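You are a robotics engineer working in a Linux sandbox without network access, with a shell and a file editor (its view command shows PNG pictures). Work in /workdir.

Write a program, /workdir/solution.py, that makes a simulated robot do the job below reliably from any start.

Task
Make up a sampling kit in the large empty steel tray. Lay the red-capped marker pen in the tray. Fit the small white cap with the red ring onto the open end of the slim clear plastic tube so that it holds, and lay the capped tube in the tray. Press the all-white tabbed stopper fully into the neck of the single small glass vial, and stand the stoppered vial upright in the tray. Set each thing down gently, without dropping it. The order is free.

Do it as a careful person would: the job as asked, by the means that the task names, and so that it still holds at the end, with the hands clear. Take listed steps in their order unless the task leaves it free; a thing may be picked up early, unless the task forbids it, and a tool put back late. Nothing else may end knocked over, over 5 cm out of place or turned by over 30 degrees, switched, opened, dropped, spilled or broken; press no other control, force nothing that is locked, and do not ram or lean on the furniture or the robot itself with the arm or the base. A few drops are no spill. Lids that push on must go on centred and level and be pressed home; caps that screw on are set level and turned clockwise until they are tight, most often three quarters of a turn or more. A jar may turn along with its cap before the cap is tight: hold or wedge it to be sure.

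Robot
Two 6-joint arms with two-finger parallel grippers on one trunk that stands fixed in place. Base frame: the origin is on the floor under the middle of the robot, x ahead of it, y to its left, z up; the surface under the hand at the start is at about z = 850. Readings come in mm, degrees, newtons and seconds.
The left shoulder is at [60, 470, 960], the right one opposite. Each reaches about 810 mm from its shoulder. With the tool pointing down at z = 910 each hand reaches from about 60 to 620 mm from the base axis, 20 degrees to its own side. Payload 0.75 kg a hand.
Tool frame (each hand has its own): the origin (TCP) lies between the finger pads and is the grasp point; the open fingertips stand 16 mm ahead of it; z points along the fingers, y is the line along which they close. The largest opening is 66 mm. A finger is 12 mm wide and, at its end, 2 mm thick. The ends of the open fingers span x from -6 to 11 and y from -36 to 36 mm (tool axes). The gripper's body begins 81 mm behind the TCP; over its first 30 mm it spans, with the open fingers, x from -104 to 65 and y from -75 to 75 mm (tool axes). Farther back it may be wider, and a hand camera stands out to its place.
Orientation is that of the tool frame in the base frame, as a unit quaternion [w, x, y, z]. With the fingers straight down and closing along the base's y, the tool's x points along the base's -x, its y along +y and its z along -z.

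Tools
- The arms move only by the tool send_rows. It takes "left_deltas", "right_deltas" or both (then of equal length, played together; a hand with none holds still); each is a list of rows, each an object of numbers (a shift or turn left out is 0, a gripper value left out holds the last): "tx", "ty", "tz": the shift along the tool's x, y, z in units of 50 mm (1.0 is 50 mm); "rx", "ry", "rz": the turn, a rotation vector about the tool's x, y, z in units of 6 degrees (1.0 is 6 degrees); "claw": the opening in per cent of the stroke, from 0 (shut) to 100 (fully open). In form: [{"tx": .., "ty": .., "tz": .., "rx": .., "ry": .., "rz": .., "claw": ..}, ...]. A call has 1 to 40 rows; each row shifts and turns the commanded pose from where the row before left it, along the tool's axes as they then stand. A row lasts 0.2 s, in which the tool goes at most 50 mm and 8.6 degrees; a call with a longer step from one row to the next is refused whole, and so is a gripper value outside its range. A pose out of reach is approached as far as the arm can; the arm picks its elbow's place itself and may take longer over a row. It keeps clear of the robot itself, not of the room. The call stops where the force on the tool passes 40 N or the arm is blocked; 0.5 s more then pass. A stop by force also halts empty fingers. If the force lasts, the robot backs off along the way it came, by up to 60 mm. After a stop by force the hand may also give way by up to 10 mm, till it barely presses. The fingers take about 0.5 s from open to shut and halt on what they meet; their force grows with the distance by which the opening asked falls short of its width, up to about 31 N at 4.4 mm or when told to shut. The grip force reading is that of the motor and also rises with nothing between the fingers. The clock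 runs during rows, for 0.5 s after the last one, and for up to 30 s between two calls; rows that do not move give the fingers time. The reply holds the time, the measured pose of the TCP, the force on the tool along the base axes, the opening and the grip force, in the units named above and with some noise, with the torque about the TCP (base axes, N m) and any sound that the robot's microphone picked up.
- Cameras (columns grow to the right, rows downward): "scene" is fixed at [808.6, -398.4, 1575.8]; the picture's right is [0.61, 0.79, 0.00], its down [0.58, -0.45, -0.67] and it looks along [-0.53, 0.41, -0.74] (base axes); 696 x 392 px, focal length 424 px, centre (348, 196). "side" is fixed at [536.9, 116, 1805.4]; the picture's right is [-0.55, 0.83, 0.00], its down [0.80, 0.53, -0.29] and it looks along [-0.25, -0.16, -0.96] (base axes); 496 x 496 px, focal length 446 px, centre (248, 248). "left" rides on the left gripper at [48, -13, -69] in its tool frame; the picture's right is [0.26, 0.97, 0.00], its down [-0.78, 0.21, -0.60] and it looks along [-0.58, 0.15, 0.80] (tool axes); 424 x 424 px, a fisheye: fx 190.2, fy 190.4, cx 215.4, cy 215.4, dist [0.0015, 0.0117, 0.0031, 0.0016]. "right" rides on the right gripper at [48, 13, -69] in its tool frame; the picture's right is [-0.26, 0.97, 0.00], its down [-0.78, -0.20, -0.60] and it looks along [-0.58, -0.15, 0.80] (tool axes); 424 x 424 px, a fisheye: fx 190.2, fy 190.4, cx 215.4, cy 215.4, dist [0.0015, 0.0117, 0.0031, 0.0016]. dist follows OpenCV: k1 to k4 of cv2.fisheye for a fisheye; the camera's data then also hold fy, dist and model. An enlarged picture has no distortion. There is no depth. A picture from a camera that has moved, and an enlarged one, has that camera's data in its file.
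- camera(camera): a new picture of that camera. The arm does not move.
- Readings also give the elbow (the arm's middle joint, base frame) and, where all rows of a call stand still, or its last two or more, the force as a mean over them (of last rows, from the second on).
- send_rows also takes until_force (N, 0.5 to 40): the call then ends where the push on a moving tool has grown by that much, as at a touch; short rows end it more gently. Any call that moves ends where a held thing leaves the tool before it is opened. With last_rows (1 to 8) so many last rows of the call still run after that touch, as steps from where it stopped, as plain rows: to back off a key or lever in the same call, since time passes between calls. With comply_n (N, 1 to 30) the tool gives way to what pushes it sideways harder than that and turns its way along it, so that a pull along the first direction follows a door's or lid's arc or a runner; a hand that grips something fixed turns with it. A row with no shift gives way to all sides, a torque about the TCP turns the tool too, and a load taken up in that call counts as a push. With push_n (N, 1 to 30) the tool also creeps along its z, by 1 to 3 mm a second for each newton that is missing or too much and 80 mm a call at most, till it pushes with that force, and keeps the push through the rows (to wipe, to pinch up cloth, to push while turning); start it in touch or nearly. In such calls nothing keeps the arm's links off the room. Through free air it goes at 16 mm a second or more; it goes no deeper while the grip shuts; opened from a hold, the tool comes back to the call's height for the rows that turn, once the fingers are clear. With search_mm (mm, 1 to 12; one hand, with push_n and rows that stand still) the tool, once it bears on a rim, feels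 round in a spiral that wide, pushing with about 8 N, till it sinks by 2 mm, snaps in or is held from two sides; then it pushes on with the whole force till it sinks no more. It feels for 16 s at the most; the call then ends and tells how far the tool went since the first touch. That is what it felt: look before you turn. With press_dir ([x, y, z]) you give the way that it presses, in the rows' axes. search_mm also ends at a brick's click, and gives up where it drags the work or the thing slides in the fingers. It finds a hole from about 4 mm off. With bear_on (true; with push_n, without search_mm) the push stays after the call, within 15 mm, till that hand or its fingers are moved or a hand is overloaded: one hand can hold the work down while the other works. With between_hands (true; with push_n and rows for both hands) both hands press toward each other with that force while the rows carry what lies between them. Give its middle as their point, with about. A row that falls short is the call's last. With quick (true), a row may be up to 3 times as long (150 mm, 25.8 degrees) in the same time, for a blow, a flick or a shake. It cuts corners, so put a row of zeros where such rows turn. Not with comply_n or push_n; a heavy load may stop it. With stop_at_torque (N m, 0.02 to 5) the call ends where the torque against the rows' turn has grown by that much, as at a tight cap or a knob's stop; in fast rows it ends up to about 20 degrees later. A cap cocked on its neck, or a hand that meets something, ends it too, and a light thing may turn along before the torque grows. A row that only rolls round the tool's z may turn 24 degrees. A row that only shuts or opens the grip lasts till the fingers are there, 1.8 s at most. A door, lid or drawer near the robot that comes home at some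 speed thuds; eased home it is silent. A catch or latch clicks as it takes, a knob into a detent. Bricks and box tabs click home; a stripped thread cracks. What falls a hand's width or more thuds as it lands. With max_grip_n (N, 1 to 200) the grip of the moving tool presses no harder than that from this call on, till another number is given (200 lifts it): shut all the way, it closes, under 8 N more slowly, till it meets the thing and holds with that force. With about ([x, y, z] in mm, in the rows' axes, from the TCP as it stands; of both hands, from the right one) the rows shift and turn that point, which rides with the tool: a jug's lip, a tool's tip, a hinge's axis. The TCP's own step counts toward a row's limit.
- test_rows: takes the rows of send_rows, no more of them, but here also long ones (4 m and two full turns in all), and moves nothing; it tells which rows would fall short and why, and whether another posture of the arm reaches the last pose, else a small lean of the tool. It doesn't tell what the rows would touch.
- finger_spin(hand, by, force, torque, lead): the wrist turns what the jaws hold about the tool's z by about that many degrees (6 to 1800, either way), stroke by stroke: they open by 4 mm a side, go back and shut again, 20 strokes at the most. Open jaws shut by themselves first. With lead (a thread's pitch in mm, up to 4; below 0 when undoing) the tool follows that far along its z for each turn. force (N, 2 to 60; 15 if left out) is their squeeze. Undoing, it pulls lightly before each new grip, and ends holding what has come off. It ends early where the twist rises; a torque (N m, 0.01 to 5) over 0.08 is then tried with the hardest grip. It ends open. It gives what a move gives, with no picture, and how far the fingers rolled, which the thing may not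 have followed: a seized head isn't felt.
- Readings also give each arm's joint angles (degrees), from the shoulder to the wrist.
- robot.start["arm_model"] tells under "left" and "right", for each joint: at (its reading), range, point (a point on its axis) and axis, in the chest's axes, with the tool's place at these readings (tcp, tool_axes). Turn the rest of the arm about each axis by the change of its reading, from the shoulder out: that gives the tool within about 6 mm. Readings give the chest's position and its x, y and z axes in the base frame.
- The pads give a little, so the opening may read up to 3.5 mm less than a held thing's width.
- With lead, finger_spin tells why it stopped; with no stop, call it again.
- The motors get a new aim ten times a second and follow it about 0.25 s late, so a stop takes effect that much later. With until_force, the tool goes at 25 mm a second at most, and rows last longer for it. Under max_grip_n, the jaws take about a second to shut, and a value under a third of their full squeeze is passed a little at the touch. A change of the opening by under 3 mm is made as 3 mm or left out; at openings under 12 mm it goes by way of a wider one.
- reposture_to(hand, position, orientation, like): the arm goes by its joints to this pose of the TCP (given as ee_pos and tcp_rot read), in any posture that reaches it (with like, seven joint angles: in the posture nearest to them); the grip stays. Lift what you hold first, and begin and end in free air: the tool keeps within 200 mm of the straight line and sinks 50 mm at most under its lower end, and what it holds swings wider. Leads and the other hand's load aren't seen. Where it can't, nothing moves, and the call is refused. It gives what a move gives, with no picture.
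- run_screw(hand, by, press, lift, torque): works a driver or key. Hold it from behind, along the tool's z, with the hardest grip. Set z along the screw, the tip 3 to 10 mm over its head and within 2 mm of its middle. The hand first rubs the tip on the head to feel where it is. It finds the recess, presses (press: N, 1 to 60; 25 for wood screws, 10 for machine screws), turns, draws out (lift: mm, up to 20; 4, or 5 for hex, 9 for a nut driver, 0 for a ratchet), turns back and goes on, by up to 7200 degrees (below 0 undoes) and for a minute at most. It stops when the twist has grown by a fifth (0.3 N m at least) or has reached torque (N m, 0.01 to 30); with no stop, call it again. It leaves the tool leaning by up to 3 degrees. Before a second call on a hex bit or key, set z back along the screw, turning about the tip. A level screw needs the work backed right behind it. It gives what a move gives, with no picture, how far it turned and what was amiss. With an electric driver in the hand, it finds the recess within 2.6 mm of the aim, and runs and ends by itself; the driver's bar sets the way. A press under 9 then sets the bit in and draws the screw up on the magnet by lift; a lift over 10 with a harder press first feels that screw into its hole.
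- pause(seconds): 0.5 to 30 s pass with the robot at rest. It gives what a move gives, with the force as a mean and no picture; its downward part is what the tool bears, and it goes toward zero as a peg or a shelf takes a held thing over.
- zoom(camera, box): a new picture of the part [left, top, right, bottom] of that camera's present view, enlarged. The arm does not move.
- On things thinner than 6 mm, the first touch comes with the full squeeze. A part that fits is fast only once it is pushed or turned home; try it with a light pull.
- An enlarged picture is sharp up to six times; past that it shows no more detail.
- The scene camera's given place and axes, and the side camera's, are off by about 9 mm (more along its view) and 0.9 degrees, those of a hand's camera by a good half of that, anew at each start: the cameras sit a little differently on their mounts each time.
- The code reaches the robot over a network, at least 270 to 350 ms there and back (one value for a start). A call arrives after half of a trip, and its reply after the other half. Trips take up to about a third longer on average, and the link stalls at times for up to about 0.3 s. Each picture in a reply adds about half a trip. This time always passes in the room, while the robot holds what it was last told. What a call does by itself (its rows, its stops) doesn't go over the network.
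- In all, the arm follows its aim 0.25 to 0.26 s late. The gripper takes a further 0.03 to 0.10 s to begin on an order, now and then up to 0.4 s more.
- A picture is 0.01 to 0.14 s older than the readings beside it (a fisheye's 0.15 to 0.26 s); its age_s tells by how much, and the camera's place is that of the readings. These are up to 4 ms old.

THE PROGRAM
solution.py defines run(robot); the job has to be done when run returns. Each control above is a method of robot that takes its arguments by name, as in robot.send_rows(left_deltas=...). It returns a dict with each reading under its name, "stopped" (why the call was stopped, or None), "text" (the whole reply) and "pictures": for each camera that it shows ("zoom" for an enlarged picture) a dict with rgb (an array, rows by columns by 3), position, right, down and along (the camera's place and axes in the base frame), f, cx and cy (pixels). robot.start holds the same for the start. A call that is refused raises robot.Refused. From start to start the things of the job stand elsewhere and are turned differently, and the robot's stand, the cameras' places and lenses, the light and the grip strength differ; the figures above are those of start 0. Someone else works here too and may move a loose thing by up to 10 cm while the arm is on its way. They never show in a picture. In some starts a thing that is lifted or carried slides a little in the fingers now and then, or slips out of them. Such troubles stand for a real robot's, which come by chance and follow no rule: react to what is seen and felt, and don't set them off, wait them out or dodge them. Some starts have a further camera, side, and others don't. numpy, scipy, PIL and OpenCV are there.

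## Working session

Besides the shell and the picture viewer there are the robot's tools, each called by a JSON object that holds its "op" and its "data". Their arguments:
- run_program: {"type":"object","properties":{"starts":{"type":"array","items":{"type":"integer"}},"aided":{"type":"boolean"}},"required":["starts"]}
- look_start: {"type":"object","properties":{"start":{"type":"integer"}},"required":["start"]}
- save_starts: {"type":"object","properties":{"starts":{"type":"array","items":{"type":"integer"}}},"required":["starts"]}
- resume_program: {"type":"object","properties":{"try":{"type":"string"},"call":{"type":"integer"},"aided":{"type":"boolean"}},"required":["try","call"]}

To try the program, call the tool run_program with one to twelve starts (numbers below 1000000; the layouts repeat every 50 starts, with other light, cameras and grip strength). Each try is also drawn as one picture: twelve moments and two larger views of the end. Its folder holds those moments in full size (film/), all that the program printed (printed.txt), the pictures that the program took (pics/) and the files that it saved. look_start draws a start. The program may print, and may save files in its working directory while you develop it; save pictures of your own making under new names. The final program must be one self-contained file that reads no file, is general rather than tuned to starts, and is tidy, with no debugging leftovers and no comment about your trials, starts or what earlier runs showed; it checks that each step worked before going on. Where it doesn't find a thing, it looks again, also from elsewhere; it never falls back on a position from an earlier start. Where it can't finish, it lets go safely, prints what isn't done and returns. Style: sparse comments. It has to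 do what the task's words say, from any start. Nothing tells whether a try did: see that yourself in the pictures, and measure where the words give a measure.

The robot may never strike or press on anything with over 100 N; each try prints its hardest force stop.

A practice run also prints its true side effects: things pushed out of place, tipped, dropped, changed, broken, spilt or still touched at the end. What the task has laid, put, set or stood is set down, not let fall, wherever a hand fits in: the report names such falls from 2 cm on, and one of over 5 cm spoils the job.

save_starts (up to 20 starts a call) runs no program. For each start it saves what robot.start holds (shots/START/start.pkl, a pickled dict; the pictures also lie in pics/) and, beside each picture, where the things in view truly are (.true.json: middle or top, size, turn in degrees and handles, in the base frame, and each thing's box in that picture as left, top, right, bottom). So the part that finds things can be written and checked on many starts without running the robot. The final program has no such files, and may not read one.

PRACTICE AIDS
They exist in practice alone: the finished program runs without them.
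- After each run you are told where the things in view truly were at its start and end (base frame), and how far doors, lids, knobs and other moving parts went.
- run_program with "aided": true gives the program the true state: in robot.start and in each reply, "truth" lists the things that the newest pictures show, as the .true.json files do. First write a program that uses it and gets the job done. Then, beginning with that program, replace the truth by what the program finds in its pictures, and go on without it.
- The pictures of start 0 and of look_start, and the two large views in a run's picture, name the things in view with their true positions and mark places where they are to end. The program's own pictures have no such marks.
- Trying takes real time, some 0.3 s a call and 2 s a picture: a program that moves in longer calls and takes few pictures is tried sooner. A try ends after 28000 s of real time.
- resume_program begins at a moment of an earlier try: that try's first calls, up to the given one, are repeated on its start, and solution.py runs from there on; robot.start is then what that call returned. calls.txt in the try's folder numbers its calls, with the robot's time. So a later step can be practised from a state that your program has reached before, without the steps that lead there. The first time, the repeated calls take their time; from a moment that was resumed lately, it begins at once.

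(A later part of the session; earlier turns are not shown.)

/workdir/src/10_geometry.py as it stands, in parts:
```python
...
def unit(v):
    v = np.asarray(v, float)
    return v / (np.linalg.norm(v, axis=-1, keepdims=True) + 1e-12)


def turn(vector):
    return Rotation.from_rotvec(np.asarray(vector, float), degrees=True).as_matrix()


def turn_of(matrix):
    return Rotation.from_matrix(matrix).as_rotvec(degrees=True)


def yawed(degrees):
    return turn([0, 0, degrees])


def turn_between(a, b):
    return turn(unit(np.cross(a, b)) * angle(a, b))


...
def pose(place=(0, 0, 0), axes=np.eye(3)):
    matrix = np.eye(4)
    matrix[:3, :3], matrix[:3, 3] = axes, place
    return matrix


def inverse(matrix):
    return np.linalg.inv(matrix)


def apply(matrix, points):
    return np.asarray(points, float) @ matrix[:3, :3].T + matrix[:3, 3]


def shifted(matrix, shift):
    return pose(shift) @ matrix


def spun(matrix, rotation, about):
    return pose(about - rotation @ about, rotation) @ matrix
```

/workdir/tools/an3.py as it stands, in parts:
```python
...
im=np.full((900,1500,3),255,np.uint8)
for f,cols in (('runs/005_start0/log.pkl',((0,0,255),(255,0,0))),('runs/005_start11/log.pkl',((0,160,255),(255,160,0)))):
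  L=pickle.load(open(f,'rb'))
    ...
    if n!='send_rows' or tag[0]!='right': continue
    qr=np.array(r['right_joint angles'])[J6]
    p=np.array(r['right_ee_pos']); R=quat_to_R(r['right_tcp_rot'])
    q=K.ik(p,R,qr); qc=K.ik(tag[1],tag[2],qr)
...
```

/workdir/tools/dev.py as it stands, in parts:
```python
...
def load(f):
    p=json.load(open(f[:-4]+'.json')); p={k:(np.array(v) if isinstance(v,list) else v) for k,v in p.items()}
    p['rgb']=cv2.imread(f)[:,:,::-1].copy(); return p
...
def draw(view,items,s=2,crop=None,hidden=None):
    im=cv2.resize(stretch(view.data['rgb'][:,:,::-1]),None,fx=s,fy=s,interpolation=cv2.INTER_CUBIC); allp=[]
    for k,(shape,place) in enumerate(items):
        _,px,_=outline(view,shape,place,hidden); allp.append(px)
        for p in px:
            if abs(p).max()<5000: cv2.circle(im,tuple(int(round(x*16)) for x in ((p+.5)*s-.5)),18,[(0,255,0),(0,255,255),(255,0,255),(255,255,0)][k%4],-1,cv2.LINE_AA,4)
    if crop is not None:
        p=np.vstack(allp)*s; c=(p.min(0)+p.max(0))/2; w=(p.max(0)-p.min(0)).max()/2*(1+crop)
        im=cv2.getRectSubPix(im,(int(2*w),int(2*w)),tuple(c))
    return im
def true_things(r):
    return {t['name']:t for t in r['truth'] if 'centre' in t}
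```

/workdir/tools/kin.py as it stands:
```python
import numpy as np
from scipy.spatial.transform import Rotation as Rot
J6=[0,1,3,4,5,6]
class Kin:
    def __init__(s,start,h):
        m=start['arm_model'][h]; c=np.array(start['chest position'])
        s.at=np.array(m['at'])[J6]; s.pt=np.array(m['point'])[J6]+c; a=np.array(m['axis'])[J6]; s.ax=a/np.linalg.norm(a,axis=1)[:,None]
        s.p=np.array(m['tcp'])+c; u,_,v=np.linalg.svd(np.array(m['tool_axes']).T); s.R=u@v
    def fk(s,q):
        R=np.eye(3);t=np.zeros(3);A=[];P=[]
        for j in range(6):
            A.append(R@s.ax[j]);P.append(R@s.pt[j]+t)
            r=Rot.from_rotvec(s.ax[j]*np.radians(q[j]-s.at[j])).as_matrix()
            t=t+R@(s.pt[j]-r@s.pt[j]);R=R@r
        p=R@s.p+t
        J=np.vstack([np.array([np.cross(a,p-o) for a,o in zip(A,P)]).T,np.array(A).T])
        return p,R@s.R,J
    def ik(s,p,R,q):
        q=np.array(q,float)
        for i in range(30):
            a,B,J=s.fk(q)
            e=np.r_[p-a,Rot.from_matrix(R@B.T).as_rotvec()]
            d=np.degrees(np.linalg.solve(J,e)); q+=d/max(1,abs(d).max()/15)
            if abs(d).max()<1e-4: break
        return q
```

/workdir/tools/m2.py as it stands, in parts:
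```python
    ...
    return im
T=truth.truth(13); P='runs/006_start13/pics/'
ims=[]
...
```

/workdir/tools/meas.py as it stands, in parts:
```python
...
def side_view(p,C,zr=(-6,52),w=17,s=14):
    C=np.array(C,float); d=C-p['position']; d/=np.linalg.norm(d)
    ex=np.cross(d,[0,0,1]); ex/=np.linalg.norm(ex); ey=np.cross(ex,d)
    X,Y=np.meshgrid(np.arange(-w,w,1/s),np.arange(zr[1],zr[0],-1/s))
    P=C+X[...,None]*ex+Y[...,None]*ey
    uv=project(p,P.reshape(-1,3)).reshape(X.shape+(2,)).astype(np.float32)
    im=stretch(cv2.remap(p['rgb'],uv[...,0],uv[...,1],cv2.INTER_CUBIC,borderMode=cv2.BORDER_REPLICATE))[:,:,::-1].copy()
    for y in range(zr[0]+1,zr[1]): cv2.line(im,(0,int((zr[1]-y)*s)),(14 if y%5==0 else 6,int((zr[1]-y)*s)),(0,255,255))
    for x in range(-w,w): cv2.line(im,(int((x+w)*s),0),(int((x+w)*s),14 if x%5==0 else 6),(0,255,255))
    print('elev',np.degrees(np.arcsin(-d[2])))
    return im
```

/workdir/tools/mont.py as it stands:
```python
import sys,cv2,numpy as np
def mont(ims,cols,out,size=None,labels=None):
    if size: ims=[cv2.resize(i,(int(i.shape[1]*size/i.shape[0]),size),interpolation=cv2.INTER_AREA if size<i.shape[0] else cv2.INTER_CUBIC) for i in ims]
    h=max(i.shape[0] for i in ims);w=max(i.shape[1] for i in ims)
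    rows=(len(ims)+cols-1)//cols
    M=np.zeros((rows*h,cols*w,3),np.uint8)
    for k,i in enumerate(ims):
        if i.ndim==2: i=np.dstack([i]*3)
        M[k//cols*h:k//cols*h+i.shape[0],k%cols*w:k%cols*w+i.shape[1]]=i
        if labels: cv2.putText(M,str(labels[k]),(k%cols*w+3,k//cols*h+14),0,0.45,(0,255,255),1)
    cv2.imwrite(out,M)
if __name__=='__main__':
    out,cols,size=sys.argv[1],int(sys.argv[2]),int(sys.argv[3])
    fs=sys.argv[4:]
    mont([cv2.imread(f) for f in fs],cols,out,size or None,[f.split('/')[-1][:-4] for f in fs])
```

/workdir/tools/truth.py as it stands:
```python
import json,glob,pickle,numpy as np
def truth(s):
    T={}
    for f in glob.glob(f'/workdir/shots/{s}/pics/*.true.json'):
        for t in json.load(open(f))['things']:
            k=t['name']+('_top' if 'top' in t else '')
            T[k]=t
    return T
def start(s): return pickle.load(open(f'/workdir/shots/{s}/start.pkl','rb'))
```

View /workdir/v/a.png

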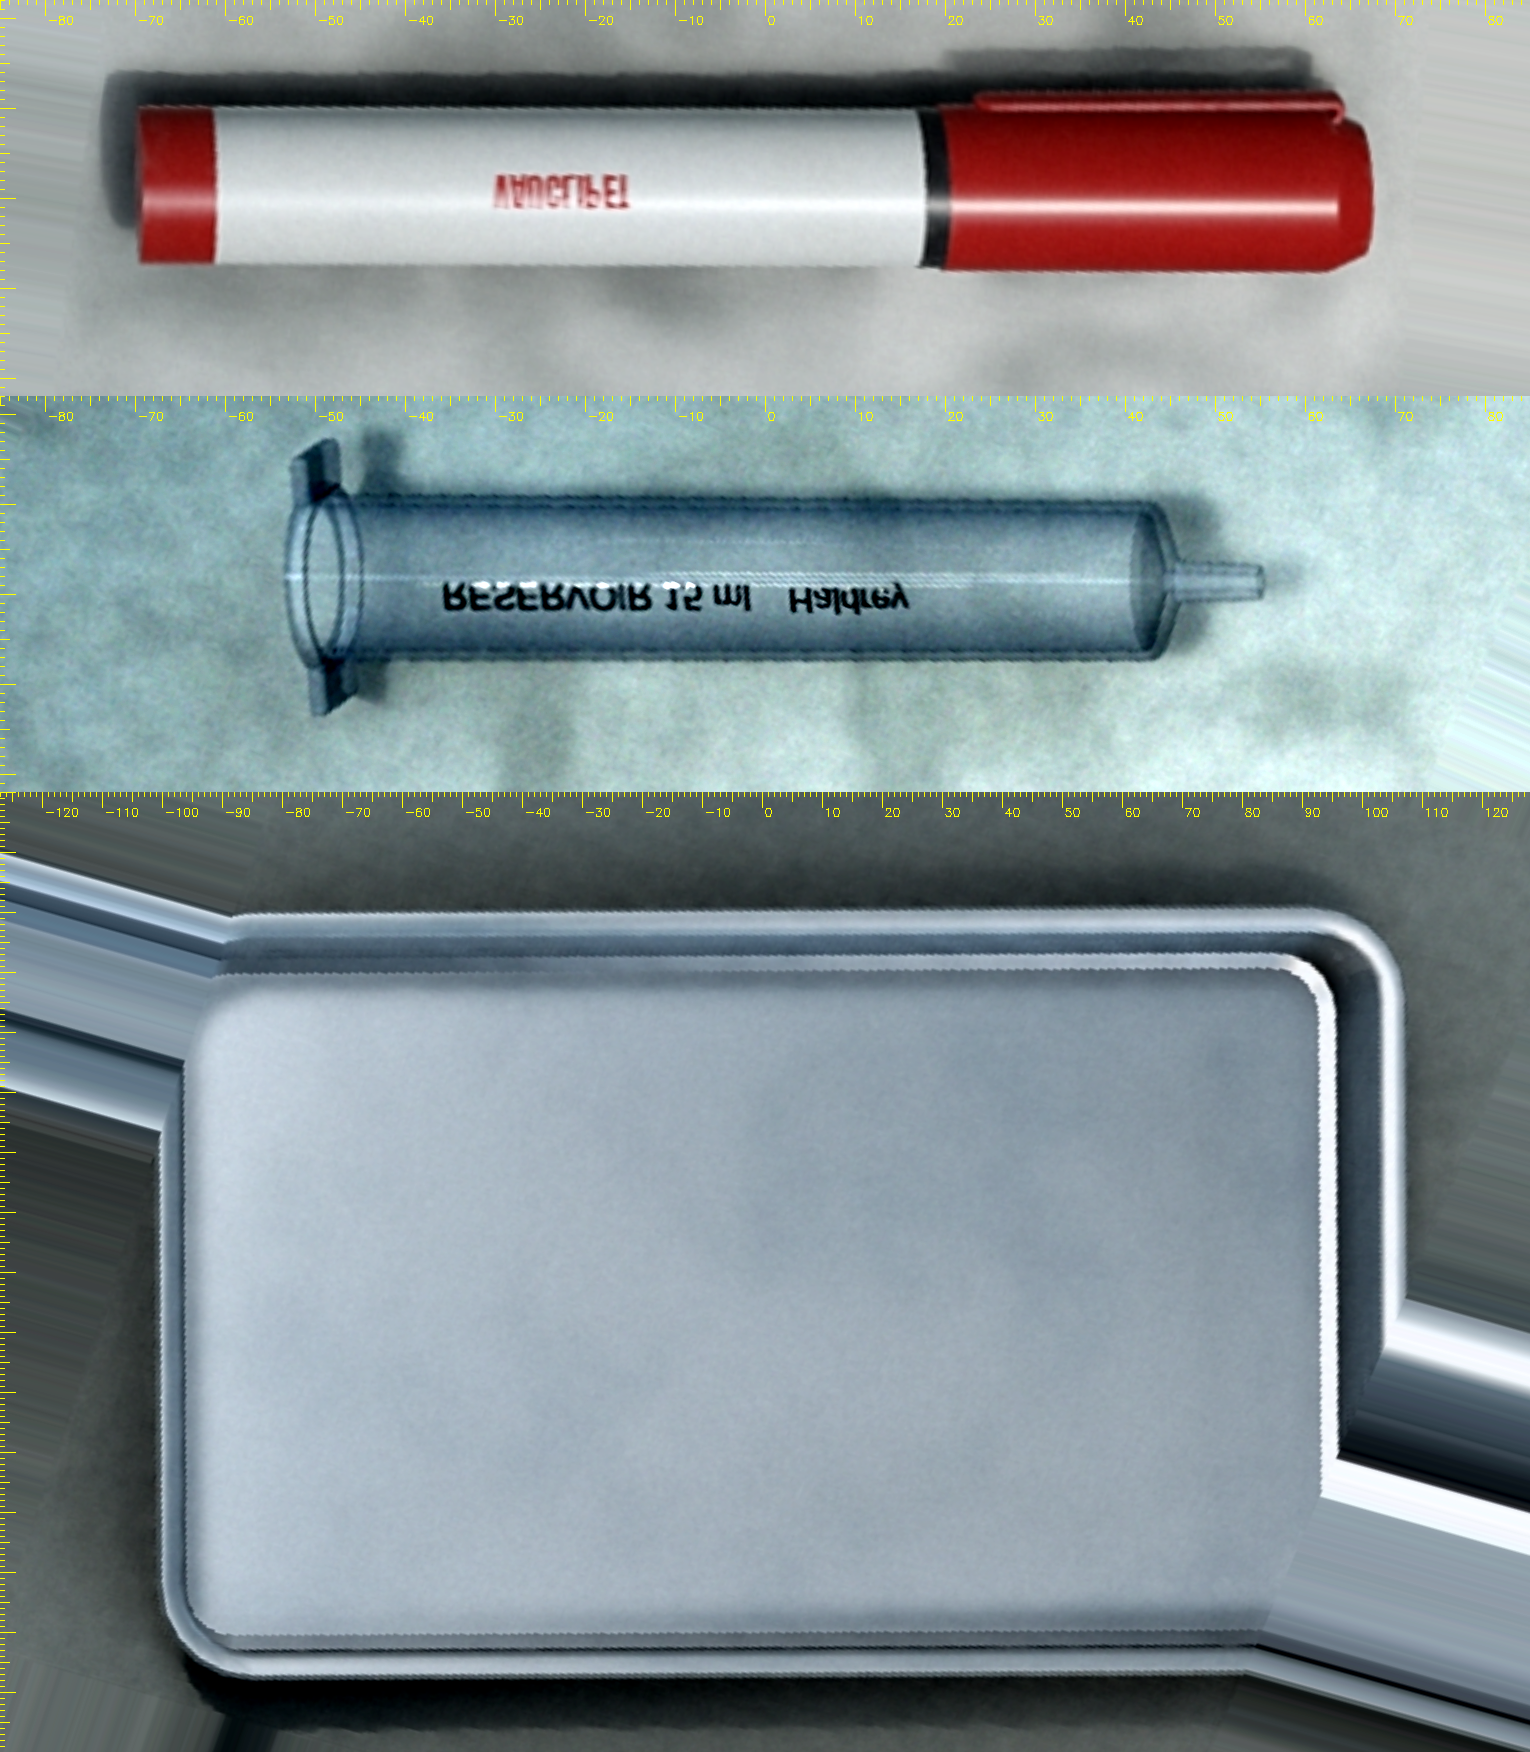

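```bash
cd /workdir; cat > src/20_vision.py <<'E'


# Seeing: outlines of known shapes are matched to the edges in a picture.

ANY, LIGHT, RED = 0, 1, 2
BINS = 16


def project(lens, place, points):
    x, y, z = np.moveaxis((np.asarray(points, float) - place[:3, 3]) @ place[:3, :3], -1, 0)
    if lens.get('model') == 'fisheye':
        off = np.hypot(x, y) + 1e-9
        theta = np.arctan2(off, z)
        gain = theta * np.polyval([*lens['dist'][::-1], 1], theta ** 2) / off
    else:
        gain = 1 / np.maximum(z, 1)
    return np.stack([lens['cx'] + lens['f'] * gain * x - 0.5, lens['cy'] + lens['f'] * gain * y - 0.5], -1)


def given_place(picture):
    u, _, v = np.linalg.svd(np.column_stack([picture[k] for k in ('right', 'down', 'along')]))
    return pose(picture['position'], u @ v)


class View:
    def __init__(self, picture, place=None, hides=None):
        self.data, self.hides = picture, hides
        self.place = given_place(picture) if place is None else place
        self.eye = self.place[:3, 3]
        self.size = np.array(picture['rgb'].shape[1::-1])
        r, g, b = np.log(cv2.GaussianBlur(picture['rgb'].astype(np.float32), (0, 0), 0.7) + 20).transpose(2, 0, 1)
        self.planes = np.dstack([(r + g + b) / 3, 0.5 * r - 0.25 * (g + b), 0.5 * (g - b)])
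        smooth = cv2.GaussianBlur(self.planes, (0, 0), 0.8)
        self.dx, self.dy = (cv2.Sobel(smooth, -1, *order, scale=0.125) for order in ((1, 0), (0, 1)))
        self.grain = max(float(np.percentile(np.hypot(self.dx, self.dy)[..., 0], 30)), 0.0015)
        self.maps = {}

    def project(self, points):
        return project(self.data, self.place, points)

    def ray(self, pixel):
        d = self.data
        x, y = (pixel[0] + 0.5 - d['cx']) / d['f'], (pixel[1] + 0.5 - d['cy']) / d['f']
        return unit(self.place[:3, :3] @ [x, y, 1])

    def scale(self, point):
        """Pixels per mm at a point."""
        return self.data['f'] / max((point - self.eye) @ self.place[:3, 2], 1)

    def holds(self, pixels, margin=2):
        return np.all((pixels >= margin) & (pixels < self.size - 1 - margin), axis=-1)

    def sample(self, image, pixels):
        flat = pixels.reshape(-1, pixels.shape[-2], 2).astype(np.float32)
        values = cv2.remap(image, flat, None, cv2.INTER_LINEAR, borderMode=cv2.BORDER_REPLICATE)
        return values.reshape(pixels.shape[:-1] + image.shape[2:])

    def edge_maps(self, stride):
        """For each cue and direction, how much more edge lies at a place than round about it."""
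        if stride not in self.maps:
            power = self.dx ** 2 + self.dy ** 2
            floor = (5 * self.grain) ** 2
            maps = np.zeros((3, BINS, *(-(-self.size[::-1] // stride))), np.float32)
            spread = np.ones((2 * (stride // 2) + 1,) * 2, np.uint8)
            for k in range(BINS):
                a = 2 * np.pi * k / BINS
                across = np.float32(np.cos(a)) * self.dx + np.float32(np.sin(a)) * self.dy
                shares = [(across ** 2).sum(2) / (power.sum(2) + floor),
                          np.maximum(across[..., 0], 0) ** 2 / (power[..., 0] + floor),
                          np.maximum(across[..., 1], 0) ** 2 / (power[..., 1] + floor + RED_STEP ** 2)]
                for cue, share in enumerate(shares):
                    pooled = cv2.dilate(share ** 3, spread)[::stride, ::stride]
                    maps[cue, k] = cv2.GaussianBlur(pooled, (0, 0), 0.6) - cv2.blur(pooled, (17, 17))
            self.maps[stride] = maps.reshape(3 * BINS, *maps.shape[2:])
        return self.maps[stride]


RED_STEP = 0.015


class Shape:
    """Edges of a body about its z axis: rings (r, z), walls (r0, z0, r1, z1) and wires (corners).

    Each may end in a cue: LIGHT or RED, and the way in which that grows, as (outward, upward) or, for a
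    wire, as a vector. Solids (r, z0, z1) hide what lies behind them.
    """

    def __init__(self, rings=(), walls=(), wires=(), solids=(), step=1.5):
        self.walls, self.solids, self.step = walls, solids, step
        rows = []
        for r, z, *cue in rings:
            a = np.linspace(0, 2 * np.pi, max(8, int(2 * np.pi * r / step)), endpoint=False)
            out = np.column_stack([np.cos(a), np.sin(a), 0 * a])
            kind, dr, dz = cue or (ANY, 0, 0)
            rows.append(np.column_stack([r * out + z * UP, np.cross(UP, out), dr * out + dz * UP, kind + 0 * a]))
        for corners, *cue in wires:
            rows += [self.line(a, b, *cue) for a, b in zip(corners, corners[1:])]
        self.rows = np.vstack(rows)
        low, high = self.rows[:, :3].min(0), self.rows[:, :3].max(0)
        self.middle, self.radius = (low + high) / 2, np.linalg.norm(high - low) / 2

    def line(self, a, b, kind=ANY, toward=(0, 0, 0)):
        a, b = np.asarray(a, float), np.asarray(b, float)
        length = np.sqrt((b - a) @ (b - a))
        count = max(1, round(length / self.step))
        rows = np.empty((count, 10))
        rows[:, :3] = a + (np.arange(count)[:, None] + 0.5) / count * (b - a)
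        rows[:, 3:] = *(b - a) / length, *toward, kind
        return rows

    def edges(self, eye):
        """Rows of point, tangent, way of the cue and kind of the cue, for what shows from the eye."""
        rows = [self.rows]
        for r0, z0, r1, z1, *cue in self.walls:
            kind, dr = cue or (ANY, 0)
            cosine = (r0 + (r1 - r0) * (eye[2] - z0) / (z1 - z0)) / max(np.hypot(eye[0], eye[1]), 1e-6)
            for side in (-1, 1) if abs(cosine) < 0.9 else ():
                a = np.arctan2(eye[1], eye[0]) + side * np.arccos(cosine)
                out = np.array([np.cos(a), np.sin(a), 0])
                rows.append(self.line(r0 * out + z0 * UP, r1 * out + z1 * UP, kind, dr * out))
        rows = np.vstack(rows)
        return rows[~self.hides(rows[:, :3], eye)]

    def hides(self, points, eye):
        rays = eye - points
        rise = np.where(abs(rays[:, 2]) < 1e-6, 1e-6, rays[:, 2])
        nearest = -np.sum(points[:, :2] * rays[:, :2], 1) / (np.sum(rays[:, :2] ** 2, 1) + 1e-9)
        hidden = np.zeros(len(points), bool)
        for r, z0, z1 in self.solids:
            a, b = np.sort([(z0 + 0.02 - points[:, 2]) / rise, (z1 - 0.02 - points[:, 2]) / rise], 0)
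            s = np.clip(nearest, np.maximum(a, 0), b)
            hidden |= (b > 0) & (np.linalg.norm(points[:, :2] + s[:, None] * rays[:, :2], axis=1) < r - 0.02)
        return hidden


def outline(view, shape, place):
    """The shape's edge points that the view can show, with their pixels, normals in the picture and cues."""
    rows = shape.edges((view.eye - place[:3, 3]) @ place[:3, :3])
    if view.hides:
        rows = rows[~view.hides(apply(place, rows[:, :3]))]
    points = apply(place, [rows[:, :3], rows[:, :3] + 0.1 * rows[:, 3:6], rows[:, :3] + 0.1 * rows[:, 6:9]])
    pixels, ahead, toward = view.project(points)
    normals = unit(ahead - pixels)[:, ::-1] * [1, -1]
    normals[np.sum(normals * (toward - pixels), 1) < 0] *= -1
    return points[0], pixels, normals, rows[:, 9].astype(int)


def sweep(view, shape, guesses, cell, grain):
    """Slides each guessed pose over its own level square, cell mm wide. Returns (score, pose), best first."""
    found = []
    middles = np.array([apply(guess, shape.middle) for guess in guesses])
    inside = view.holds(view.project(middles), -0.5 * cell * view.scale(middles.mean(0)))
    if not inside.any():
        return found
    scale = np.median([view.scale(m) for m in middles[inside]])
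    stride = max(1, round(grain * scale))
    half = int(np.ceil(0.6 * cell * scale / stride))
    maps = np.pad(view.edge_maps(stride), ((0, 0), (2 * half, 2 * half), (2 * half, 2 * half)))
    windows = np.lib.stride_tricks.sliding_window_view(maps, (2 * half + 1,) * 2, axis=(1, 2))
    for guess, middle in zip(np.asarray(guesses)[inside], middles[inside]):
        _, pixels, normals, cues = outline(view, shape, guess)
        u, v = np.round(pixels / stride).astype(int).T + half
        keep = (u >= 0) & (v >= 0) & (u < windows.shape[2]) & (v < windows.shape[1])
        if keep.sum() < 12:
            continue
        bins = np.round(np.arctan2(normals[:, 1], normals[:, 0]) * BINS / (2 * np.pi)).astype(int) % BINS
        score = windows[(cues * BINS + bins)[keep], v[keep], u[keep]].sum(0) / (len(u) + 10)
        row, column = np.unravel_index(score.argmax(), score.shape)
        ray = view.ray(view.project(middle) + stride * np.array([column - half, row - half]))
        spot = view.eye + ray * (middle[2] - view.eye[2]) / ray[2]
        found.append((float(score.max()), shifted(guess, spot - middle)))
    return sorted(found, key=lambda item: -item[0])


def nearest_edges(view, pixels, normals, cues, reach):
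    """How far along each normal the best edge lies, and how sure it is."""
    steps = np.arange(-reach - 1.25, reach + 1.26, 0.5)
    along = normals[:, ::-1] * [1, -1]
    grid = (pixels[:, None, None] + np.linspace(-2.5, 2.5, 5)[:, None, None] * along[:, None, None]
            + steps[:, None] * normals[:, None, None])
    profile = view.sample(view.planes, grid).mean(1)
    rise = (profile[:, 3:] - profile[:, :-3]) / 1.5
    steps = (steps[3:] + steps[:-3]) / 2
    slope = np.choose(cues[:, None], [np.linalg.norm(rise, axis=2), rise[..., 0], rise[..., 1]]).clip(0)
    peak = (slope[:, 1:-1] >= slope[:, 2:]) & (slope[:, 1:-1] >= slope[:, :-2])
    sure = slope ** 2 / (slope ** 2 + (4 * view.grain) ** 2 + (cues[:, None] == RED) * RED_STEP ** 2)
    merit = peak * (sure * slope ** 0.3)[:, 1:-1] / (1 + (steps[1:-1] / reach) ** 2)
    rows, best = np.arange(len(pixels)), merit.argmax(1) + 1
    low, mid, high = slope[rows, best - 1], slope[rows, best], slope[rows, best + 1]
    offset = steps[best] + 0.25 * np.clip((high - low) / (2 * mid - low - high + 1e-9), -1, 1)
    return offset, sure[rows, best] * (merit.max(1) > 0) * view.holds(pixels)


def support(view, shape, place):
    """The share of the outline that lies on edges."""
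    _, pixels, normals, cues = outline(view, shape, place)
    if len(pixels) < 12:
        return 0.0
    offset, sure = nearest_edges(view, pixels, normals, cues, 2.5)
    return float(np.mean(sure * np.exp(-(offset / 1.5) ** 2)))


def fit(view, shape, place, sway, lean, reaches=(6, 5, 4, 3, 2, 2)):
    """Refines a pose that may be off by sway (mm) and lean (degrees), along and about the base's axes."""
    stiffness = 1 / np.concatenate([np.broadcast_to(sway, 3), np.broadcast_to(lean, 3)]).astype(float) ** 2
    start = place
    for reach in reaches:
        points, pixels, normals, cues = outline(view, shape, place)
        if view.holds(pixels).sum() < 12:
            break
        offset, sure = nearest_edges(view, pixels, normals, cues, reach)
        middle = apply(place, shape.middle)
        moves = [points + 0.1 * axis for axis in np.eye(3)]
        moves += [points + np.radians(0.1) * np.cross(axis, points - middle) for axis in np.eye(3)]
        slopes = np.sum((view.project(moves) - pixels) * normals, 2).T / 0.1
        astray = np.concatenate([middle - apply(start, shape.middle), turn_of(place[:3, :3] @ start[:3, :3].T)])
        change = np.zeros(6)
        for width in (reach, reach / 1.5, reach / 2, reach / 2):
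            weight = 0.25 * sure / (1 + ((offset - slopes @ change) / width) ** 2) ** 2
            change = np.linalg.solve(slopes.T * weight @ slopes + np.diag(stiffness),
                                     slopes.T * weight @ offset - stiffness * astray)
        place = shifted(spun(place, turn(change[3:]), middle), change[:3])
    return place
E
cat > tools/m1.py <<'E'
from dev import *
import truth
def cap(p):
    r1,z1,r2,z2,z3,r4,z4,r6,z6=p
    return Shape(rings=[(r1,0.2),(r2,z1),(9,z2,RED,0,1),(r4+.01,z3,RED,0,-1),(r4,z4),(r6,z6,LIGHT,1,0)],walls=[(r1,0.5,r1,z1),(r2,z1,r2,z2),(9,z2,9,z3-.5,RED,-1),(r4,z3,r4,z4)],solids=[(r1,0,z1),(r2,z1,z2),(9,z2,z3-.5),(r4,z3-.5,z4)],step=1)
def stopper(p):
    r1,z2,r3,r2,r4,t=p
    return Shape(rings=[(r1,0.2),(10,z2-t),(r4,z2,LIGHT,-1,0),(r3,z2)],walls=[(r1,0.5,r2,z2-t)],solids=[(r1,0,z2-t),(10,z2-t,z2-.3),(r4,z2-.3,z2)],step=1)
def vial(p):
    z0,z1,z2,z3,ra,rb,zr,r0=p
    return Shape(rings=[(r0,z0),(10,z2),(10,z3),(ra,zr,LIGHT,1,0),(rb,zr,LIGHT,-1,0)],walls=[(12,z0+1,12,z1)],solids=[(r0,z0,z1),(10,z2,z3)],step=1)
def grid(T,r,cell,dzs):
    g=np.arange(-r,r+1,cell)
    return [shifted(T,[x,y,z]) for x in g for y in g for z in dzs]
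def pics(name):
    out=[]
    k=['red-ringed cap','white tabbed stopper','empty glass vial'].index(name)
    for run,idx in (('005_start0',[2*k,2*k+1]),('005_start11',[2*k,2*k+1]),('006_start13',[k]),('003_start1',[5+k])):
        fs=sorted(glob.glob(f'runs/{run}/pics/*zoom.png'))
        c=np.array(truth.truth(int(run.split('start')[1]))[name]['centre']); c[2]=850
        for i in idx: out.append((View(load(fs[i])),pose(c)))
    return out
if __name__=='__main__':
  ims=[]
  for name,make,p in (('red-ringed cap',cap,[7.3,6.5,8.0,14.7,23.3,8.3,27,2,28]),('white tabbed stopper',stopper,[6.4,13.5,3.5,6.6,9.7,1.3]),('empty glass vial',vial,[1,32,42,44.3,8.3,7.2,45,11.7])):
    p=np.array(p,float); D=[]
    for v,T in pics(name):
        t=time.time(); c=sweep(v,make(p),grid(T,30,10,(-18,-9,0,9,18)),10,0.5)
        F=[fit(v,make(p),T2,10,4) for _,T2 in c[:12]]; S=[support(v,make(p),f) for f in F]
        D.append([v,F[int(np.argmax(S))],T]); print(round(c[0][0],2),np.array(S),round(time.time()-t,2))
    for it in range(3):
        for k in range(len(p)):
            best=[]
            for d in np.arange(-2,3)*(.2 if it==0 else .1):
                q=p.copy(); q[k]+=d; sh=make(q)
                best.append((np.mean([support(v,sh,fit(v,sh,T,10,4,reaches=(3,2))) for v,T,_ in D]),d))
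            p[k]+=max(best)[1]
            for d in D: d[1]=fit(d[0],make(p),d[1],10,4,reaches=(4,3,2))
    print(name,p)
    for v,T,T0 in D:
        print('  ',support(v,make(p),T).__round__(2),T[:3,3]-T0[:3,3],turn_of(turn_between(UP,T[:3,2])))
        ims.append(draw(v,[(make(p),T)],2,.15))
  mont(ims,6,'v/a.png',300)
E
sed -i 's/_,px,_=outline(view,shape,place,hidden)/px=outline(view,shape,place)[1]/' tools/dev.py
time python3 tools/m1.py
```

```text
0.31 [0.71 0.71 0.38 0.38 0.7  0.38 0.34 0.32 0.29 0.35 0.34 0.7 ] 0.46
0.23 [0.35 0.3  0.3  0.26 0.26 0.29 0.2  0.27 0.26 0.21 0.15 0.24] 0.44
0.37 [0.72 0.72 0.72 0.72 0.54 0.72 0.43 0.3  0.36 0.22 0.22 0.26] 0.46
0.32 [0.72 0.72 0.72 0.72 0.27 0.27 0.72 0.22 0.25 0.28 0.21 0.23] 0.44
0.34 [0.73 0.72 0.72 0.73 0.44 0.29 0.73 0.24 0.29 0.26 0.32 0.27] 0.45
0.37 [0.54 0.51 0.51 0.54 0.38 0.3  0.32 0.54 0.39 0.36 0.4  0.32] 0.43
red-ringed cap [ 7.3  6.2  8.2 14.9 23.4  8.4 27.   2.  28.2]
   0.78 [-25.6    7.37   7.21] [5.37 5.35 0.  ]
   0.71 [-21.86  12.91  11.66] [5.86 4.78 0.  ]
   0.73 [ 10.22  -1.3  -11.81] [-1.81 -2.48  0.  ]
   0.75 [  8.97  -2.01 -13.88] [-1.94 -2.53  0.  ]
   0.7 [-6.54 -6.41  5.2 ] [-0.21  0.35  0.  ]
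   0.64 [-2.98  0.78  5.76] [-2.72 -3.4   0.  ]
0.29 [0.71 0.71 0.7  0.49 0.49 0.37 0.34 0.7  0.34 0.35 0.7  0.35] 0.35
0.29 [0.61 0.61 0.61 0.43 0.36 0.3  0.34 0.36 0.26 0.34 0.31 0.24] 0.33
0.42 [0.67 0.65 0.67 0.69 0.67 0.69 0.67 0.4  0.37 0.3  0.3  0.46] 0.34
0.38 [0.66 0.66 0.64 0.65 0.65 0.66 0.33 0.66 0.25 0.23 0.23 0.21] 0.33
0.37 [0.66 0.66 0.66 0.66 0.66 0.66 0.66 0.39 0.3  0.44 0.44 0.31] 0.34
0.38 [0.56 0.57 0.41 0.58 0.55 0.36 0.37 0.3  0.35 0.59 0.4  0.3 ] 0.33
white tabbed stopper [ 6.2 13.7  3.8  7.1  9.9  1.3]
   0.78 [-17.33  10.95   5.38] [6.72 1.86 0.  ]
   0.72 [-14.97  15.73   7.38] [6.87 1.14 0.  ]
   0.74 [ 12.81  -1.74 -14.3 ] [-1.9  -3.06  0.  ]
   0.79 [ 10.56  -2.58 -16.19] [-1.97 -2.33  0.  ]
   0.77 [-4.71 -1.01  2.91] [-0.26  0.32  0.  ]
   0.74 [-4.26  4.04  0.77] [3.54 2.82 0.  ]
0.25 [0.47 0.48 0.42 0.42 0.4  0.46 0.48 0.37 0.4  0.44 0.37 0.38] 0.41
0.21 [0.45 0.33 0.37 0.39 0.43 0.37 0.34 0.26 0.25 0.25 0.24 0.27] 0.41
0.34 [0.51 0.64 0.52 0.54 0.64 0.49 0.57 0.64 0.27 0.29 0.29 0.36] 0.42
0.32 [0.58 0.48 0.55 0.58 0.55 0.63 0.47 0.35 0.28 0.33 0.32 0.29] 0.41
0.22 [0.35 0.37 0.33 0.4  0.23 0.4  0.36 0.36 0.27 0.34 0.39 0.33] 0.42
0.33 [0.62 0.41 0.56 0.46 0.41 0.42 0.42 0.46 0.36 0.33 0.37 0.36] 0.41
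empty glass vial [ 1.2 32.4 41.4 44.3  8.6  7.6 44.6 12.3]
   0.52 [ 4.73  7.15 -7.46] [ 2.08 -3.67  0.  ]
   0.46 [-5.74 12.71  1.68] [ 3.02 -2.82  0.  ]
   0.86 [  9.66  -3.91 -12.29] [-2.51 -1.3   0.  ]
   0.9 [  8.11  -4.09 -14.09] [-2.65 -1.36  0.  ]
   0.5 [5.62 1.01 1.08] [-1.41 -0.61  0.  ]
   0.87 [-2.82  6.82  0.49] [4.27 2.45 0.  ]
real	0m17.820s
user	0m17.725s
sys	0m0.168s
```

View /workdir/v/a.png

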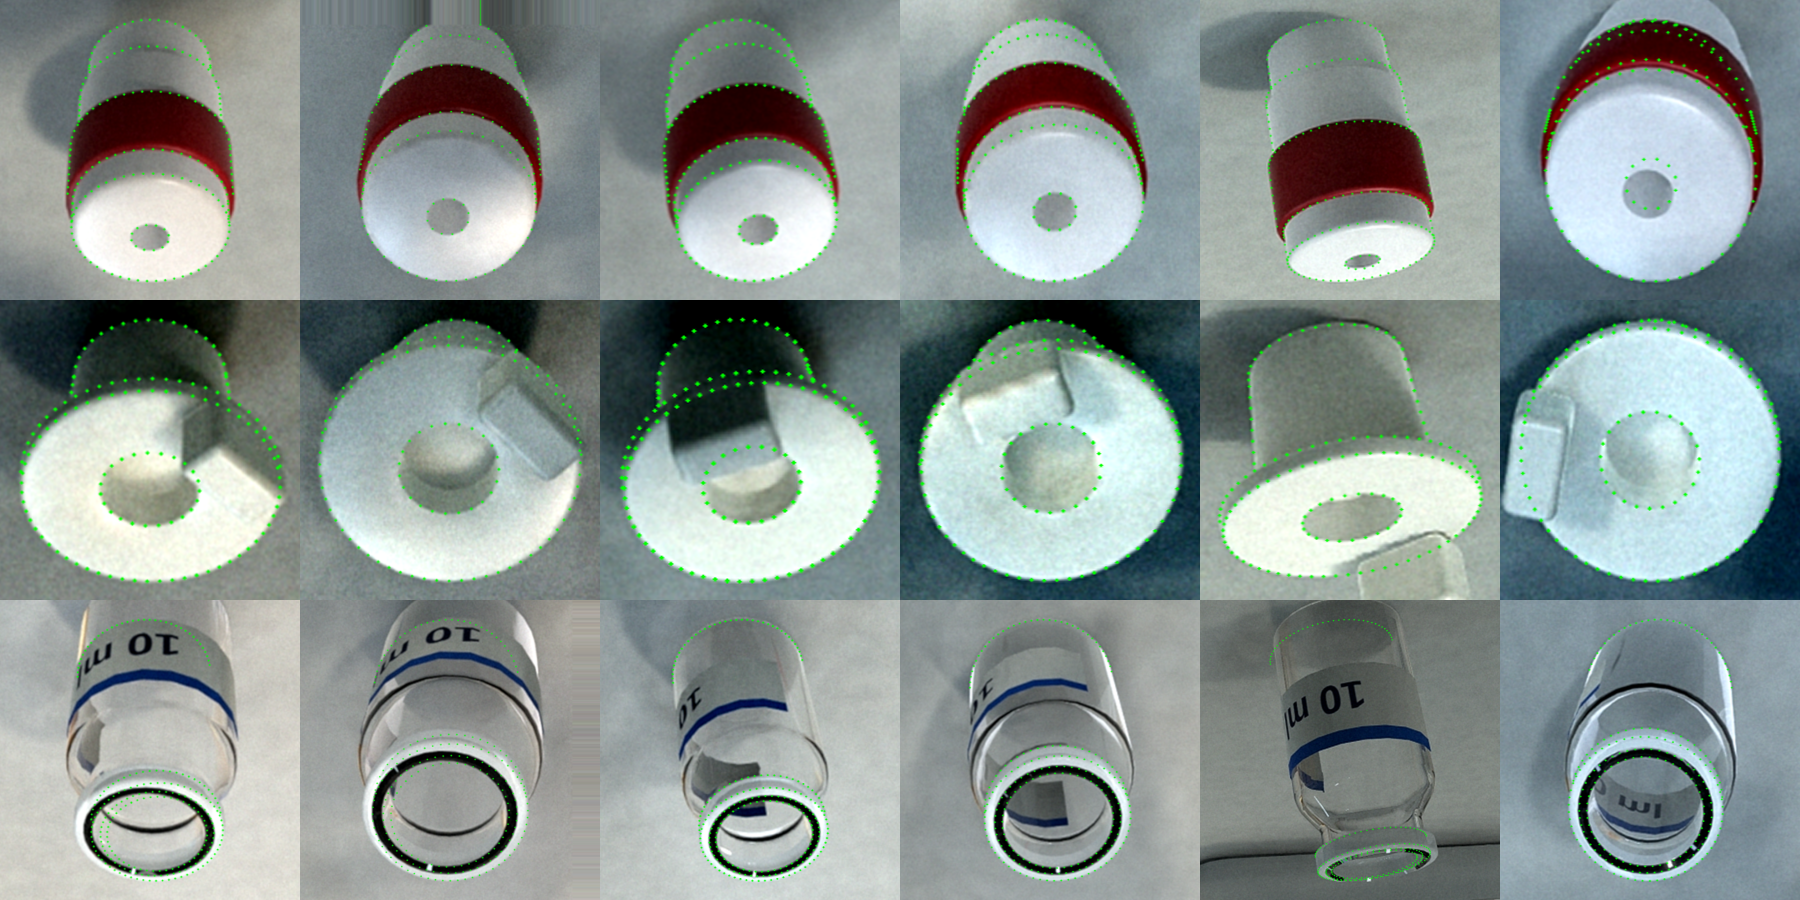

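```bash
cd /workdir; cat > src/30_shapes.py <<'E'


# The things of the job. The z axis of each is its long axis; standing things start at their foot.

def rounded(length, width, radius, z):
    corners = []
    for k, (sx, sy) in enumerate(((1, 1), (-1, 1), (-1, -1), (1, -1))):
        a = np.radians(90 * k + np.linspace(0, 90, 5))
        corners += [(sx * (length / 2 - radius) + radius * c, sy * (width / 2 - radius) + radius * s, z)
                    for c, s in zip(np.cos(a), np.sin(a))]
    return corners + corners[:1]


TRAY = Shape(wires=[(rounded(207, 127, 16, 20),)], step=4)
MARKER = Shape(
    rings=[(8.5, -67.5, RED, 0, 1), (8.5, -59.2, RED, 0, -1), (9, 21.3, RED, 0, 1), (6.5, 67.5, RED, 0, -1)],
    walls=[(8.5, -67.5, 8.5, -59.2, RED, -1), (8.5, -59.2, 8.5, 18.5), (9, 21.3, 9, 62.5, RED, -1)],
    solids=[(8.5, -67.5, 21.3), (9, 21.3, 62.5), (6.5, 62.5, 67.5)], step=2.5)
TUBE = Shape(
    rings=[(10.5, -0.5), (7.9, 0), (8.6, -92.5)],
    walls=[(8.8, -92, 8.8, -2), (2, -104, 2.2, -95)], step=2)
CAP = Shape(
    rings=[(7.3, 0.2), (8.1, 6.3), (9, 14.8, RED, 0, 1), (8.41, 23.3, RED, 0, -1), (8.4, 27), (2, 28, LIGHT, 1, 0)],
    walls=[(7.3, 0.5, 7.3, 6.3), (8.1, 6.3, 8.1, 14.8), (9, 14.8, 9, 22.8, RED, -1), (8.4, 23.3, 8.4, 27)],
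    solids=[(7.3, 0, 6.3), (8.1, 6.3, 14.8), (9, 14.8, 22.8), (8.4, 22.8, 27)], step=1)
STOPPER = Shape(
    rings=[(6.3, 0.2), (10, 12.4), (9.85, 13.7, LIGHT, -1, 0), (3.7, 13.7)], walls=[(6.3, 0.5, 7, 12.4)],
    solids=[(6.3, 0, 12.4), (10, 12.4, 13.4), (9.85, 13.4, 13.7)], step=1)
VIAL = Shape(
    rings=[(12, 1), (10, 41.5), (10, 44.3), (8.5, 44.8, LIGHT, 1, 0), (7.5, 44.8, LIGHT, -1, 0)],
    walls=[(12, 2, 12, 32)], solids=[(12, 1, 32), (10, 41.5, 44.3)], step=1)
E
cat >> tools/dev.py <<'E'
LIE=turn([0,90,0])
def true_pose(t):
    n=t['name']; c=np.array(t['centre'],float)
    if 'marker' in n: return pose(c,yawed(t['yaw'])@LIE)
    if 'tube' in n: R=yawed(t['yaw']-90)@turn([0,89,0]); return pose(c+52*R[:,2],R)
    c[2]=t['foot_top_z'][0]; return pose(c,yawed(t['yaw']))
NAMES={'marker pen':MARKER,'plastic reservoir tube':TUBE,'red-ringed cap':CAP,'white tabbed stopper':STOPPER,'empty glass vial':VIAL,'steel instrument tray':TRAY}
def quat_R(q): return Rotation.from_quat([q[1],q[2],q[3],q[0]]).as_matrix()
def run_pics(run):
    "(log index, file) for each picture"
    L=pickle.load(open(f'{run}/log.pkl','rb')); fs=sorted(f for f in glob.glob(f'{run}/pics/*.png') if not os.path.basename(f).startswith('000'))
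    idx=[i for i,l in enumerate(L) if i and l[2]['pics']]
    assert len(idx)==len(fs),(len(idx),len(fs))
    return L,list(zip(idx,fs))
E
cat > tools/m3.py <<'E'
from dev import *
from kin import Kin,J6
class Group:
    def __init__(s,items): s.items=items; s.middle=np.zeros(3)
    def edges(s,eye):
        out=[]
        for sh,T in s.items:
            r=sh.edges(apply(inverse(T),eye)).copy()
            if sh is not TRAY: r=r[::3]
            r[:,:3]=apply(T,r[:,:3]); r[:,3:6]=r[:,3:6]@T[:3,:3].T; r[:,6:9]=r[:,6:9]@T[:3,:3].T; out.append(r)
        return np.vstack(out)
res={}
for run,guess in (('runs/005_start0',[5.5,3,0]),('runs/005_start11',[-2,-2.5,0])):
    L,P=run_pics(run); TT=true_things(L[0][2]); ims=[]; res[run]=[]; guess=np.array(guess,float); gt=np.zeros(3)
    G=Group([(NAMES[n],true_pose(t)) for n,t in TT.items() if n in NAMES])
    rng=np.random.default_rng(0)
    for i,f in P[:28]:
        v=View(load(f)); r=L[i-1][2]; tcp=np.array(r['right_ee_pos']); G.middle=tcp
        dark=cv2.dilate((cv2.blur(v.data['rgb'].max(2),(5,5))<55).astype(np.uint8),np.ones((3,3)))
        v.hides=lambda p: v.sample(dark,v.project(p)[None])[0]>0
        best=(0,)
        for k in range(60):
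            T=pose(gt+rng.normal(0,6,3))@spun(np.eye(4),turn(guess+rng.normal(0,2.,3)),tcp)
            T=fit(v,G,T,15,5,reaches=(8,8,6,5,4,3,2)); s=support(v,G,T)
            if s>best[0]: best=(s,T)
        s,T=best; e=turn_of(T[:3,:3]); d=apply(T,tcp)-tcp
        if s>.55: guess=e; gt=d
        q=np.array(r['right_joint angles'])[J6]
        print(round(s,2),tcp.round(0),q.round(0),'rot',-e,'shift',apply(inverse(T),tcp)-tcp)
        res[run].append((s,q,tcp,quat_R(r['right_tcp_rot']),T)); ims.append(draw(v,[(G,T)],1))
    if run.endswith('t0'): mont(ims[:8],4,'v/a.png')
pickle.dump(res,open('v/err.pkl','wb'))
E
time python3 tools/m3.py
```

```text
0.54 [ 411. -207.  954.] [37. 18. 86.  0. 76. 16.] rot [-8.51 -4.28  3.92] shift [9.69 8.92 2.63]
0.2 [281.  -2. 988.] [ 69.  15.  89. -13.  49.  42.] rot [-1.61  1.49 -4.26] shift [14.01 -2.87  6.39]
0.55 [416. -59. 979.] [52. 30. 64. -8. 74. 41.] rot [-7.15 -5.65  5.67] shift [11.89 -1.22 -4.8 ]
0.47 [344.  10. 966.] [58. 32. 63.  3. 71. 32.] rot [-7.47 -5.02  6.53] shift [15.77  4.12 -8.99]
0.55 [ 273. -138.  997.] [58.  8. 92. -0. 81. 68.] rot [-4.97 -4.49  6.96] shift [ 19.39 -14.37  -7.3 ]
0.59 [ 262.  -82. 1017.] [63. 16. 78. -0. 87. 15.] rot [-6.1  -6.21  5.65] shift [ 17.73   1.21 -12.69]
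0.6 [ 349.  -41. 1002.] [49. 17. 83. 22. 59. -9.] rot [-6.64 -6.62  6.48] shift [  5.5    7.03 -20.84]
0.88 [488. -13. 984.] [ 51.  39.  50. -14.  64.   4.] rot [-8.13 -5.21  4.63] shift [11.24  9.46  1.45]
0.39 [ 309. -109.  972.] [ 46.   5. 106.  26.  51. -10.] rot [-6.61 -5.76  7.41] shift [  4.78  11.03 -23.57]
0.46 [ 471. -279.  973.] [ 26.   3. 108.  -5.  40.  15.] rot [-5.43  1.12  7.87] shift [17.05  0.61 -2.19]
0.63 [ 395. -199.  972.] [ 32.   2. 110.  22.  45. -45.] rot [-7.81 -3.94  8.13] shift [  2.47  11.33 -15.14]
0.67 [ 419. -204. 1001.] [36. 18. 77.  0. 85.  4.] rot [-7.26 -3.12  5.72] shift [14.98 -4.12 -9.46]
0.45 [ 284.    3. 1007.] [ 62.  15.  86.  10.  52. -48.] rot [-6.11 -8.05  6.56] shift [  1.19  12.43 -17.18]
0.93 [ 492. -103.  992.] [ 45.  25.  73. -17.  57.  43.] rot [-8.48 -4.28  5.91] shift [13.8   0.97  4.07]
0.71 [ 428. -228.  982.] [ 32.   8.  96.   3.  62. -37.] rot [-8.07 -3.22  7.  ] shift [ 10.69   6.24 -10.72]
0.77 [ 481. -136. 1014.] [34. 18. 80. 15. 56.  8.] rot [-9.17 -4.46  5.86] shift [ 4.48  4.53 -9.04]
0.63 [ 367. -120.  996.] [ 57.   8.  98. -24.  54.  54.] rot [-8.87 -7.03  5.48] shift [13.72 10.53 -1.92]
0.58 [ 404.  -70. 1015.] [ 53.  26.  63. -10.  79.  58.] rot [-7.21 -5.77  4.77] shift [13.47 -5.22 -4.63]
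0.66 [326.  48. 997.] [63. 26. 69. -2. 55. 18.] rot [-6.38 -8.1   5.87] shift [  9.35   7.24 -13.32]
0.61 [ 352. -108.  946.] [51. 24. 78. -0. 79. -2.] rot [-6.17 -5.66  5.76] shift [ 12.42   7.83 -18.2 ]
0.67 [ 434. -195.  995.] [ 35.   4. 102.   5.  46.   8.] rot [-8.18 -4.17  7.15] shift [ 11.54   3.37 -11.2 ]
0.7 [345. -37. 983.] [57. 34. 54. -0. 91. 33.] rot [-6.05 -5.46  5.17] shift [ 14.39  -3.5  -10.23]
0.64 [ 441. -198.  951.] [ 35.  24.  76.   0.  80. -18.] rot [-7.46 -3.13  6.54] shift [ 13.01   0.27 -10.69]
0.61 [ 290. -121.  942.] [ 60.   8. 105.  -9.  56.  14.] rot [-6.71 -5.66  7.43] shift [19.27  5.99 -8.  ]
0.58 [ 252. -212.  986.] [ 55. -14. 121.  -3.  59. -12.] rot [-7.03 -5.41  7.41] shift [17.86  4.41 -8.7 ]
0.65 [466. -95. 985.] [ 47.  22.  80. -14.  51.  74.] rot [-7.77 -5.55  6.  ] shift [11.08 -2.7  -4.28]
0.65 [418. -47. 958.] [51. 31. 66. -4. 69. 30.] rot [-6.62 -5.45  6.35] shift [14.97 -1.44 -8.23]
0.75 [ 469. -234.  991.] [ 38.   9.  96. -24.  55.  69.] rot [-8.54 -3.71  5.74] shift [15.4  -4.42  1.02]
0.6 [ 415. -206.  958.] [37. 18. 85.  0. 76. 15.] rot [ 2.56  0.84 -0.71] shift [-6.24 -2.17 14.96]
0.57 [282.  -2. 987.] [ 68.  15.  90. -13.  48.  42.] rot [ 2.3   2.8  -0.36] shift [ -6.8  -11.15  15.16]
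0.67 [418. -59. 979.] [52. 30. 64. -8. 74. 41.] rot [2.07 1.02 0.17] shift [-10.15  -3.46  12.56]
0.59 [345.   8. 968.] [58. 32. 63.  2. 71. 32.] rot [2.43 1.68 0.43] shift [-6.11 -6.83 15.77]
0.52 [ 276. -137.  999.] [57.  8. 91. -0. 81. 67.] rot [ 1.9   1.99 -0.29] shift [-7.77  1.28 13.89]
0.59 [ 261.  -81. 1016.] [63. 15. 78. -0. 86. 15.] rot [2.   1.82 0.31] shift [-6.77 -3.45 12.97]
0.56 [ 349.  -43. 1003.] [ 49.  16.  84.  23.  58. -10.] rot [ 2.64  0.26 -0.55] shift [-3.43 -9.83 13.91]
0.63 [490. -12. 987.] [ 51.  40.  49. -14.  65.   4.] rot [ 1.96  0.76 -0.11] shift [-10.97 -10.89  13.19]
0.59 [ 310. -108.  974.] [ 47.   5. 106.  26.  51. -10.] rot [ 2.52  0.82 -1.03] shift [-1.44 -8.47 14.21]
0.74 [ 469. -279.  974.] [ 26.   3. 108.  -5.  40.  15.] rot [ 1.01  0.94 -1.24] shift [-13.8  -12.34  23.11]
0.61 [ 398. -198.  973.] [ 32.   2. 110.  22.  45. -45.] rot [ 2.97  0.14 -0.99] shift [ -2.26 -10.7   12.15]
0.65 [ 419. -205. 1003.] [36. 17. 78.  0. 85.  4.] rot [ 2.36  0.57 -0.39] shift [-6.86 -2.66 16.59]
0.51 [ 285.    3. 1009.] [ 62.  15.  85.  10.  52. -48.] rot [ 2.92  1.11 -0.43] shift [ -0.17 -12.01  11.38]
0.6 [ 492. -103.  993.] [ 45.  25.  73. -17.  57.  44.] rot [ 1.33 -0.11 -0.45] shift [-13.1   -4.28  10.24]
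0.66 [ 427. -228.  982.] [ 32.   8.  97.   3.  61. -37.] rot [ 2.3  -0.08 -0.87] shift [-6.79 -7.35 16.15]
0.56 [ 482. -136. 1014.] [34. 18. 80. 15. 56.  8.] rot [ 0.68 -3.54 -0.72] shift [-18.42  -1.2   31.69]
0.5 [ 366. -118.  997.] [ 57.   8.  98. -24.  54.  55.] rot [-1.03 -0.03 -0.7 ] shift [-16.93   1.31  22.82]
0.64 [ 404.  -70. 1017.] [ 53.  26.  63. -10.  79.  58.] rot [-3.03 -4.74  0.89] shift [-28.65  10.03   7.2 ]
0.63 [ 327.   46. 1001.] [63. 26. 69. -2. 56. 18.] rot [ 1.32  1.11 -0.49] shift [-7.87 -7.05 11.71]
0.66 [ 351. -108.  949.] [51. 24. 78. -0. 79. -2.] rot [ 2.37  1.46 -0.19] shift [-4.02 -2.91 13.88]
0.59 [ 433. -196.  995.] [ 35.   4. 102.   5.  45.   9.] rot [ 0.59  0.96 -1.64] shift [-14.48  -5.21  25.22]
0.64 [344. -38. 984.] [57. 34. 55. -0. 91. 32.] rot [2.12 1.51 0.67] shift [-7.19 -2.49 14.74]
0.65 [ 438. -201.  952.] [ 35.  24.  78.  -0.  80. -18.] rot [ 2.67  0.69 -0.76] shift [-3.95 -4.86 16.02]
0.6 [ 290. -122.  945.] [ 60.   7. 105.  -9.  57.  14.] rot [ 1.79  2.03 -0.8 ] shift [-6.16 -5.8  11.85]
0.54 [ 254. -210.  986.] [ 55. -14. 120.  -4.  59. -12.] rot [ 2.08  1.62 -0.57] shift [-6.62 -4.88 11.32]
0.62 [469. -96. 986.] [ 46.  22.  80. -15.  51.  74.] rot [ 1.11 -0.05 -0.77] shift [-12.81  -2.01  10.14]
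0.62 [417. -47. 958.] [51. 31. 66. -4. 68. 30.] rot [ 2.13  1.01 -0.11] shift [-8.25 -4.75 13.11]
0.63 [ 467. -234.  992.] [ 38.   9.  96. -24.  55.  70.] rot [ 1.3   0.09 -1.15] shift [-12.88  -0.19   7.34]
real	1m33.423s
user	1m32.584s
sys	0m0.139s
```

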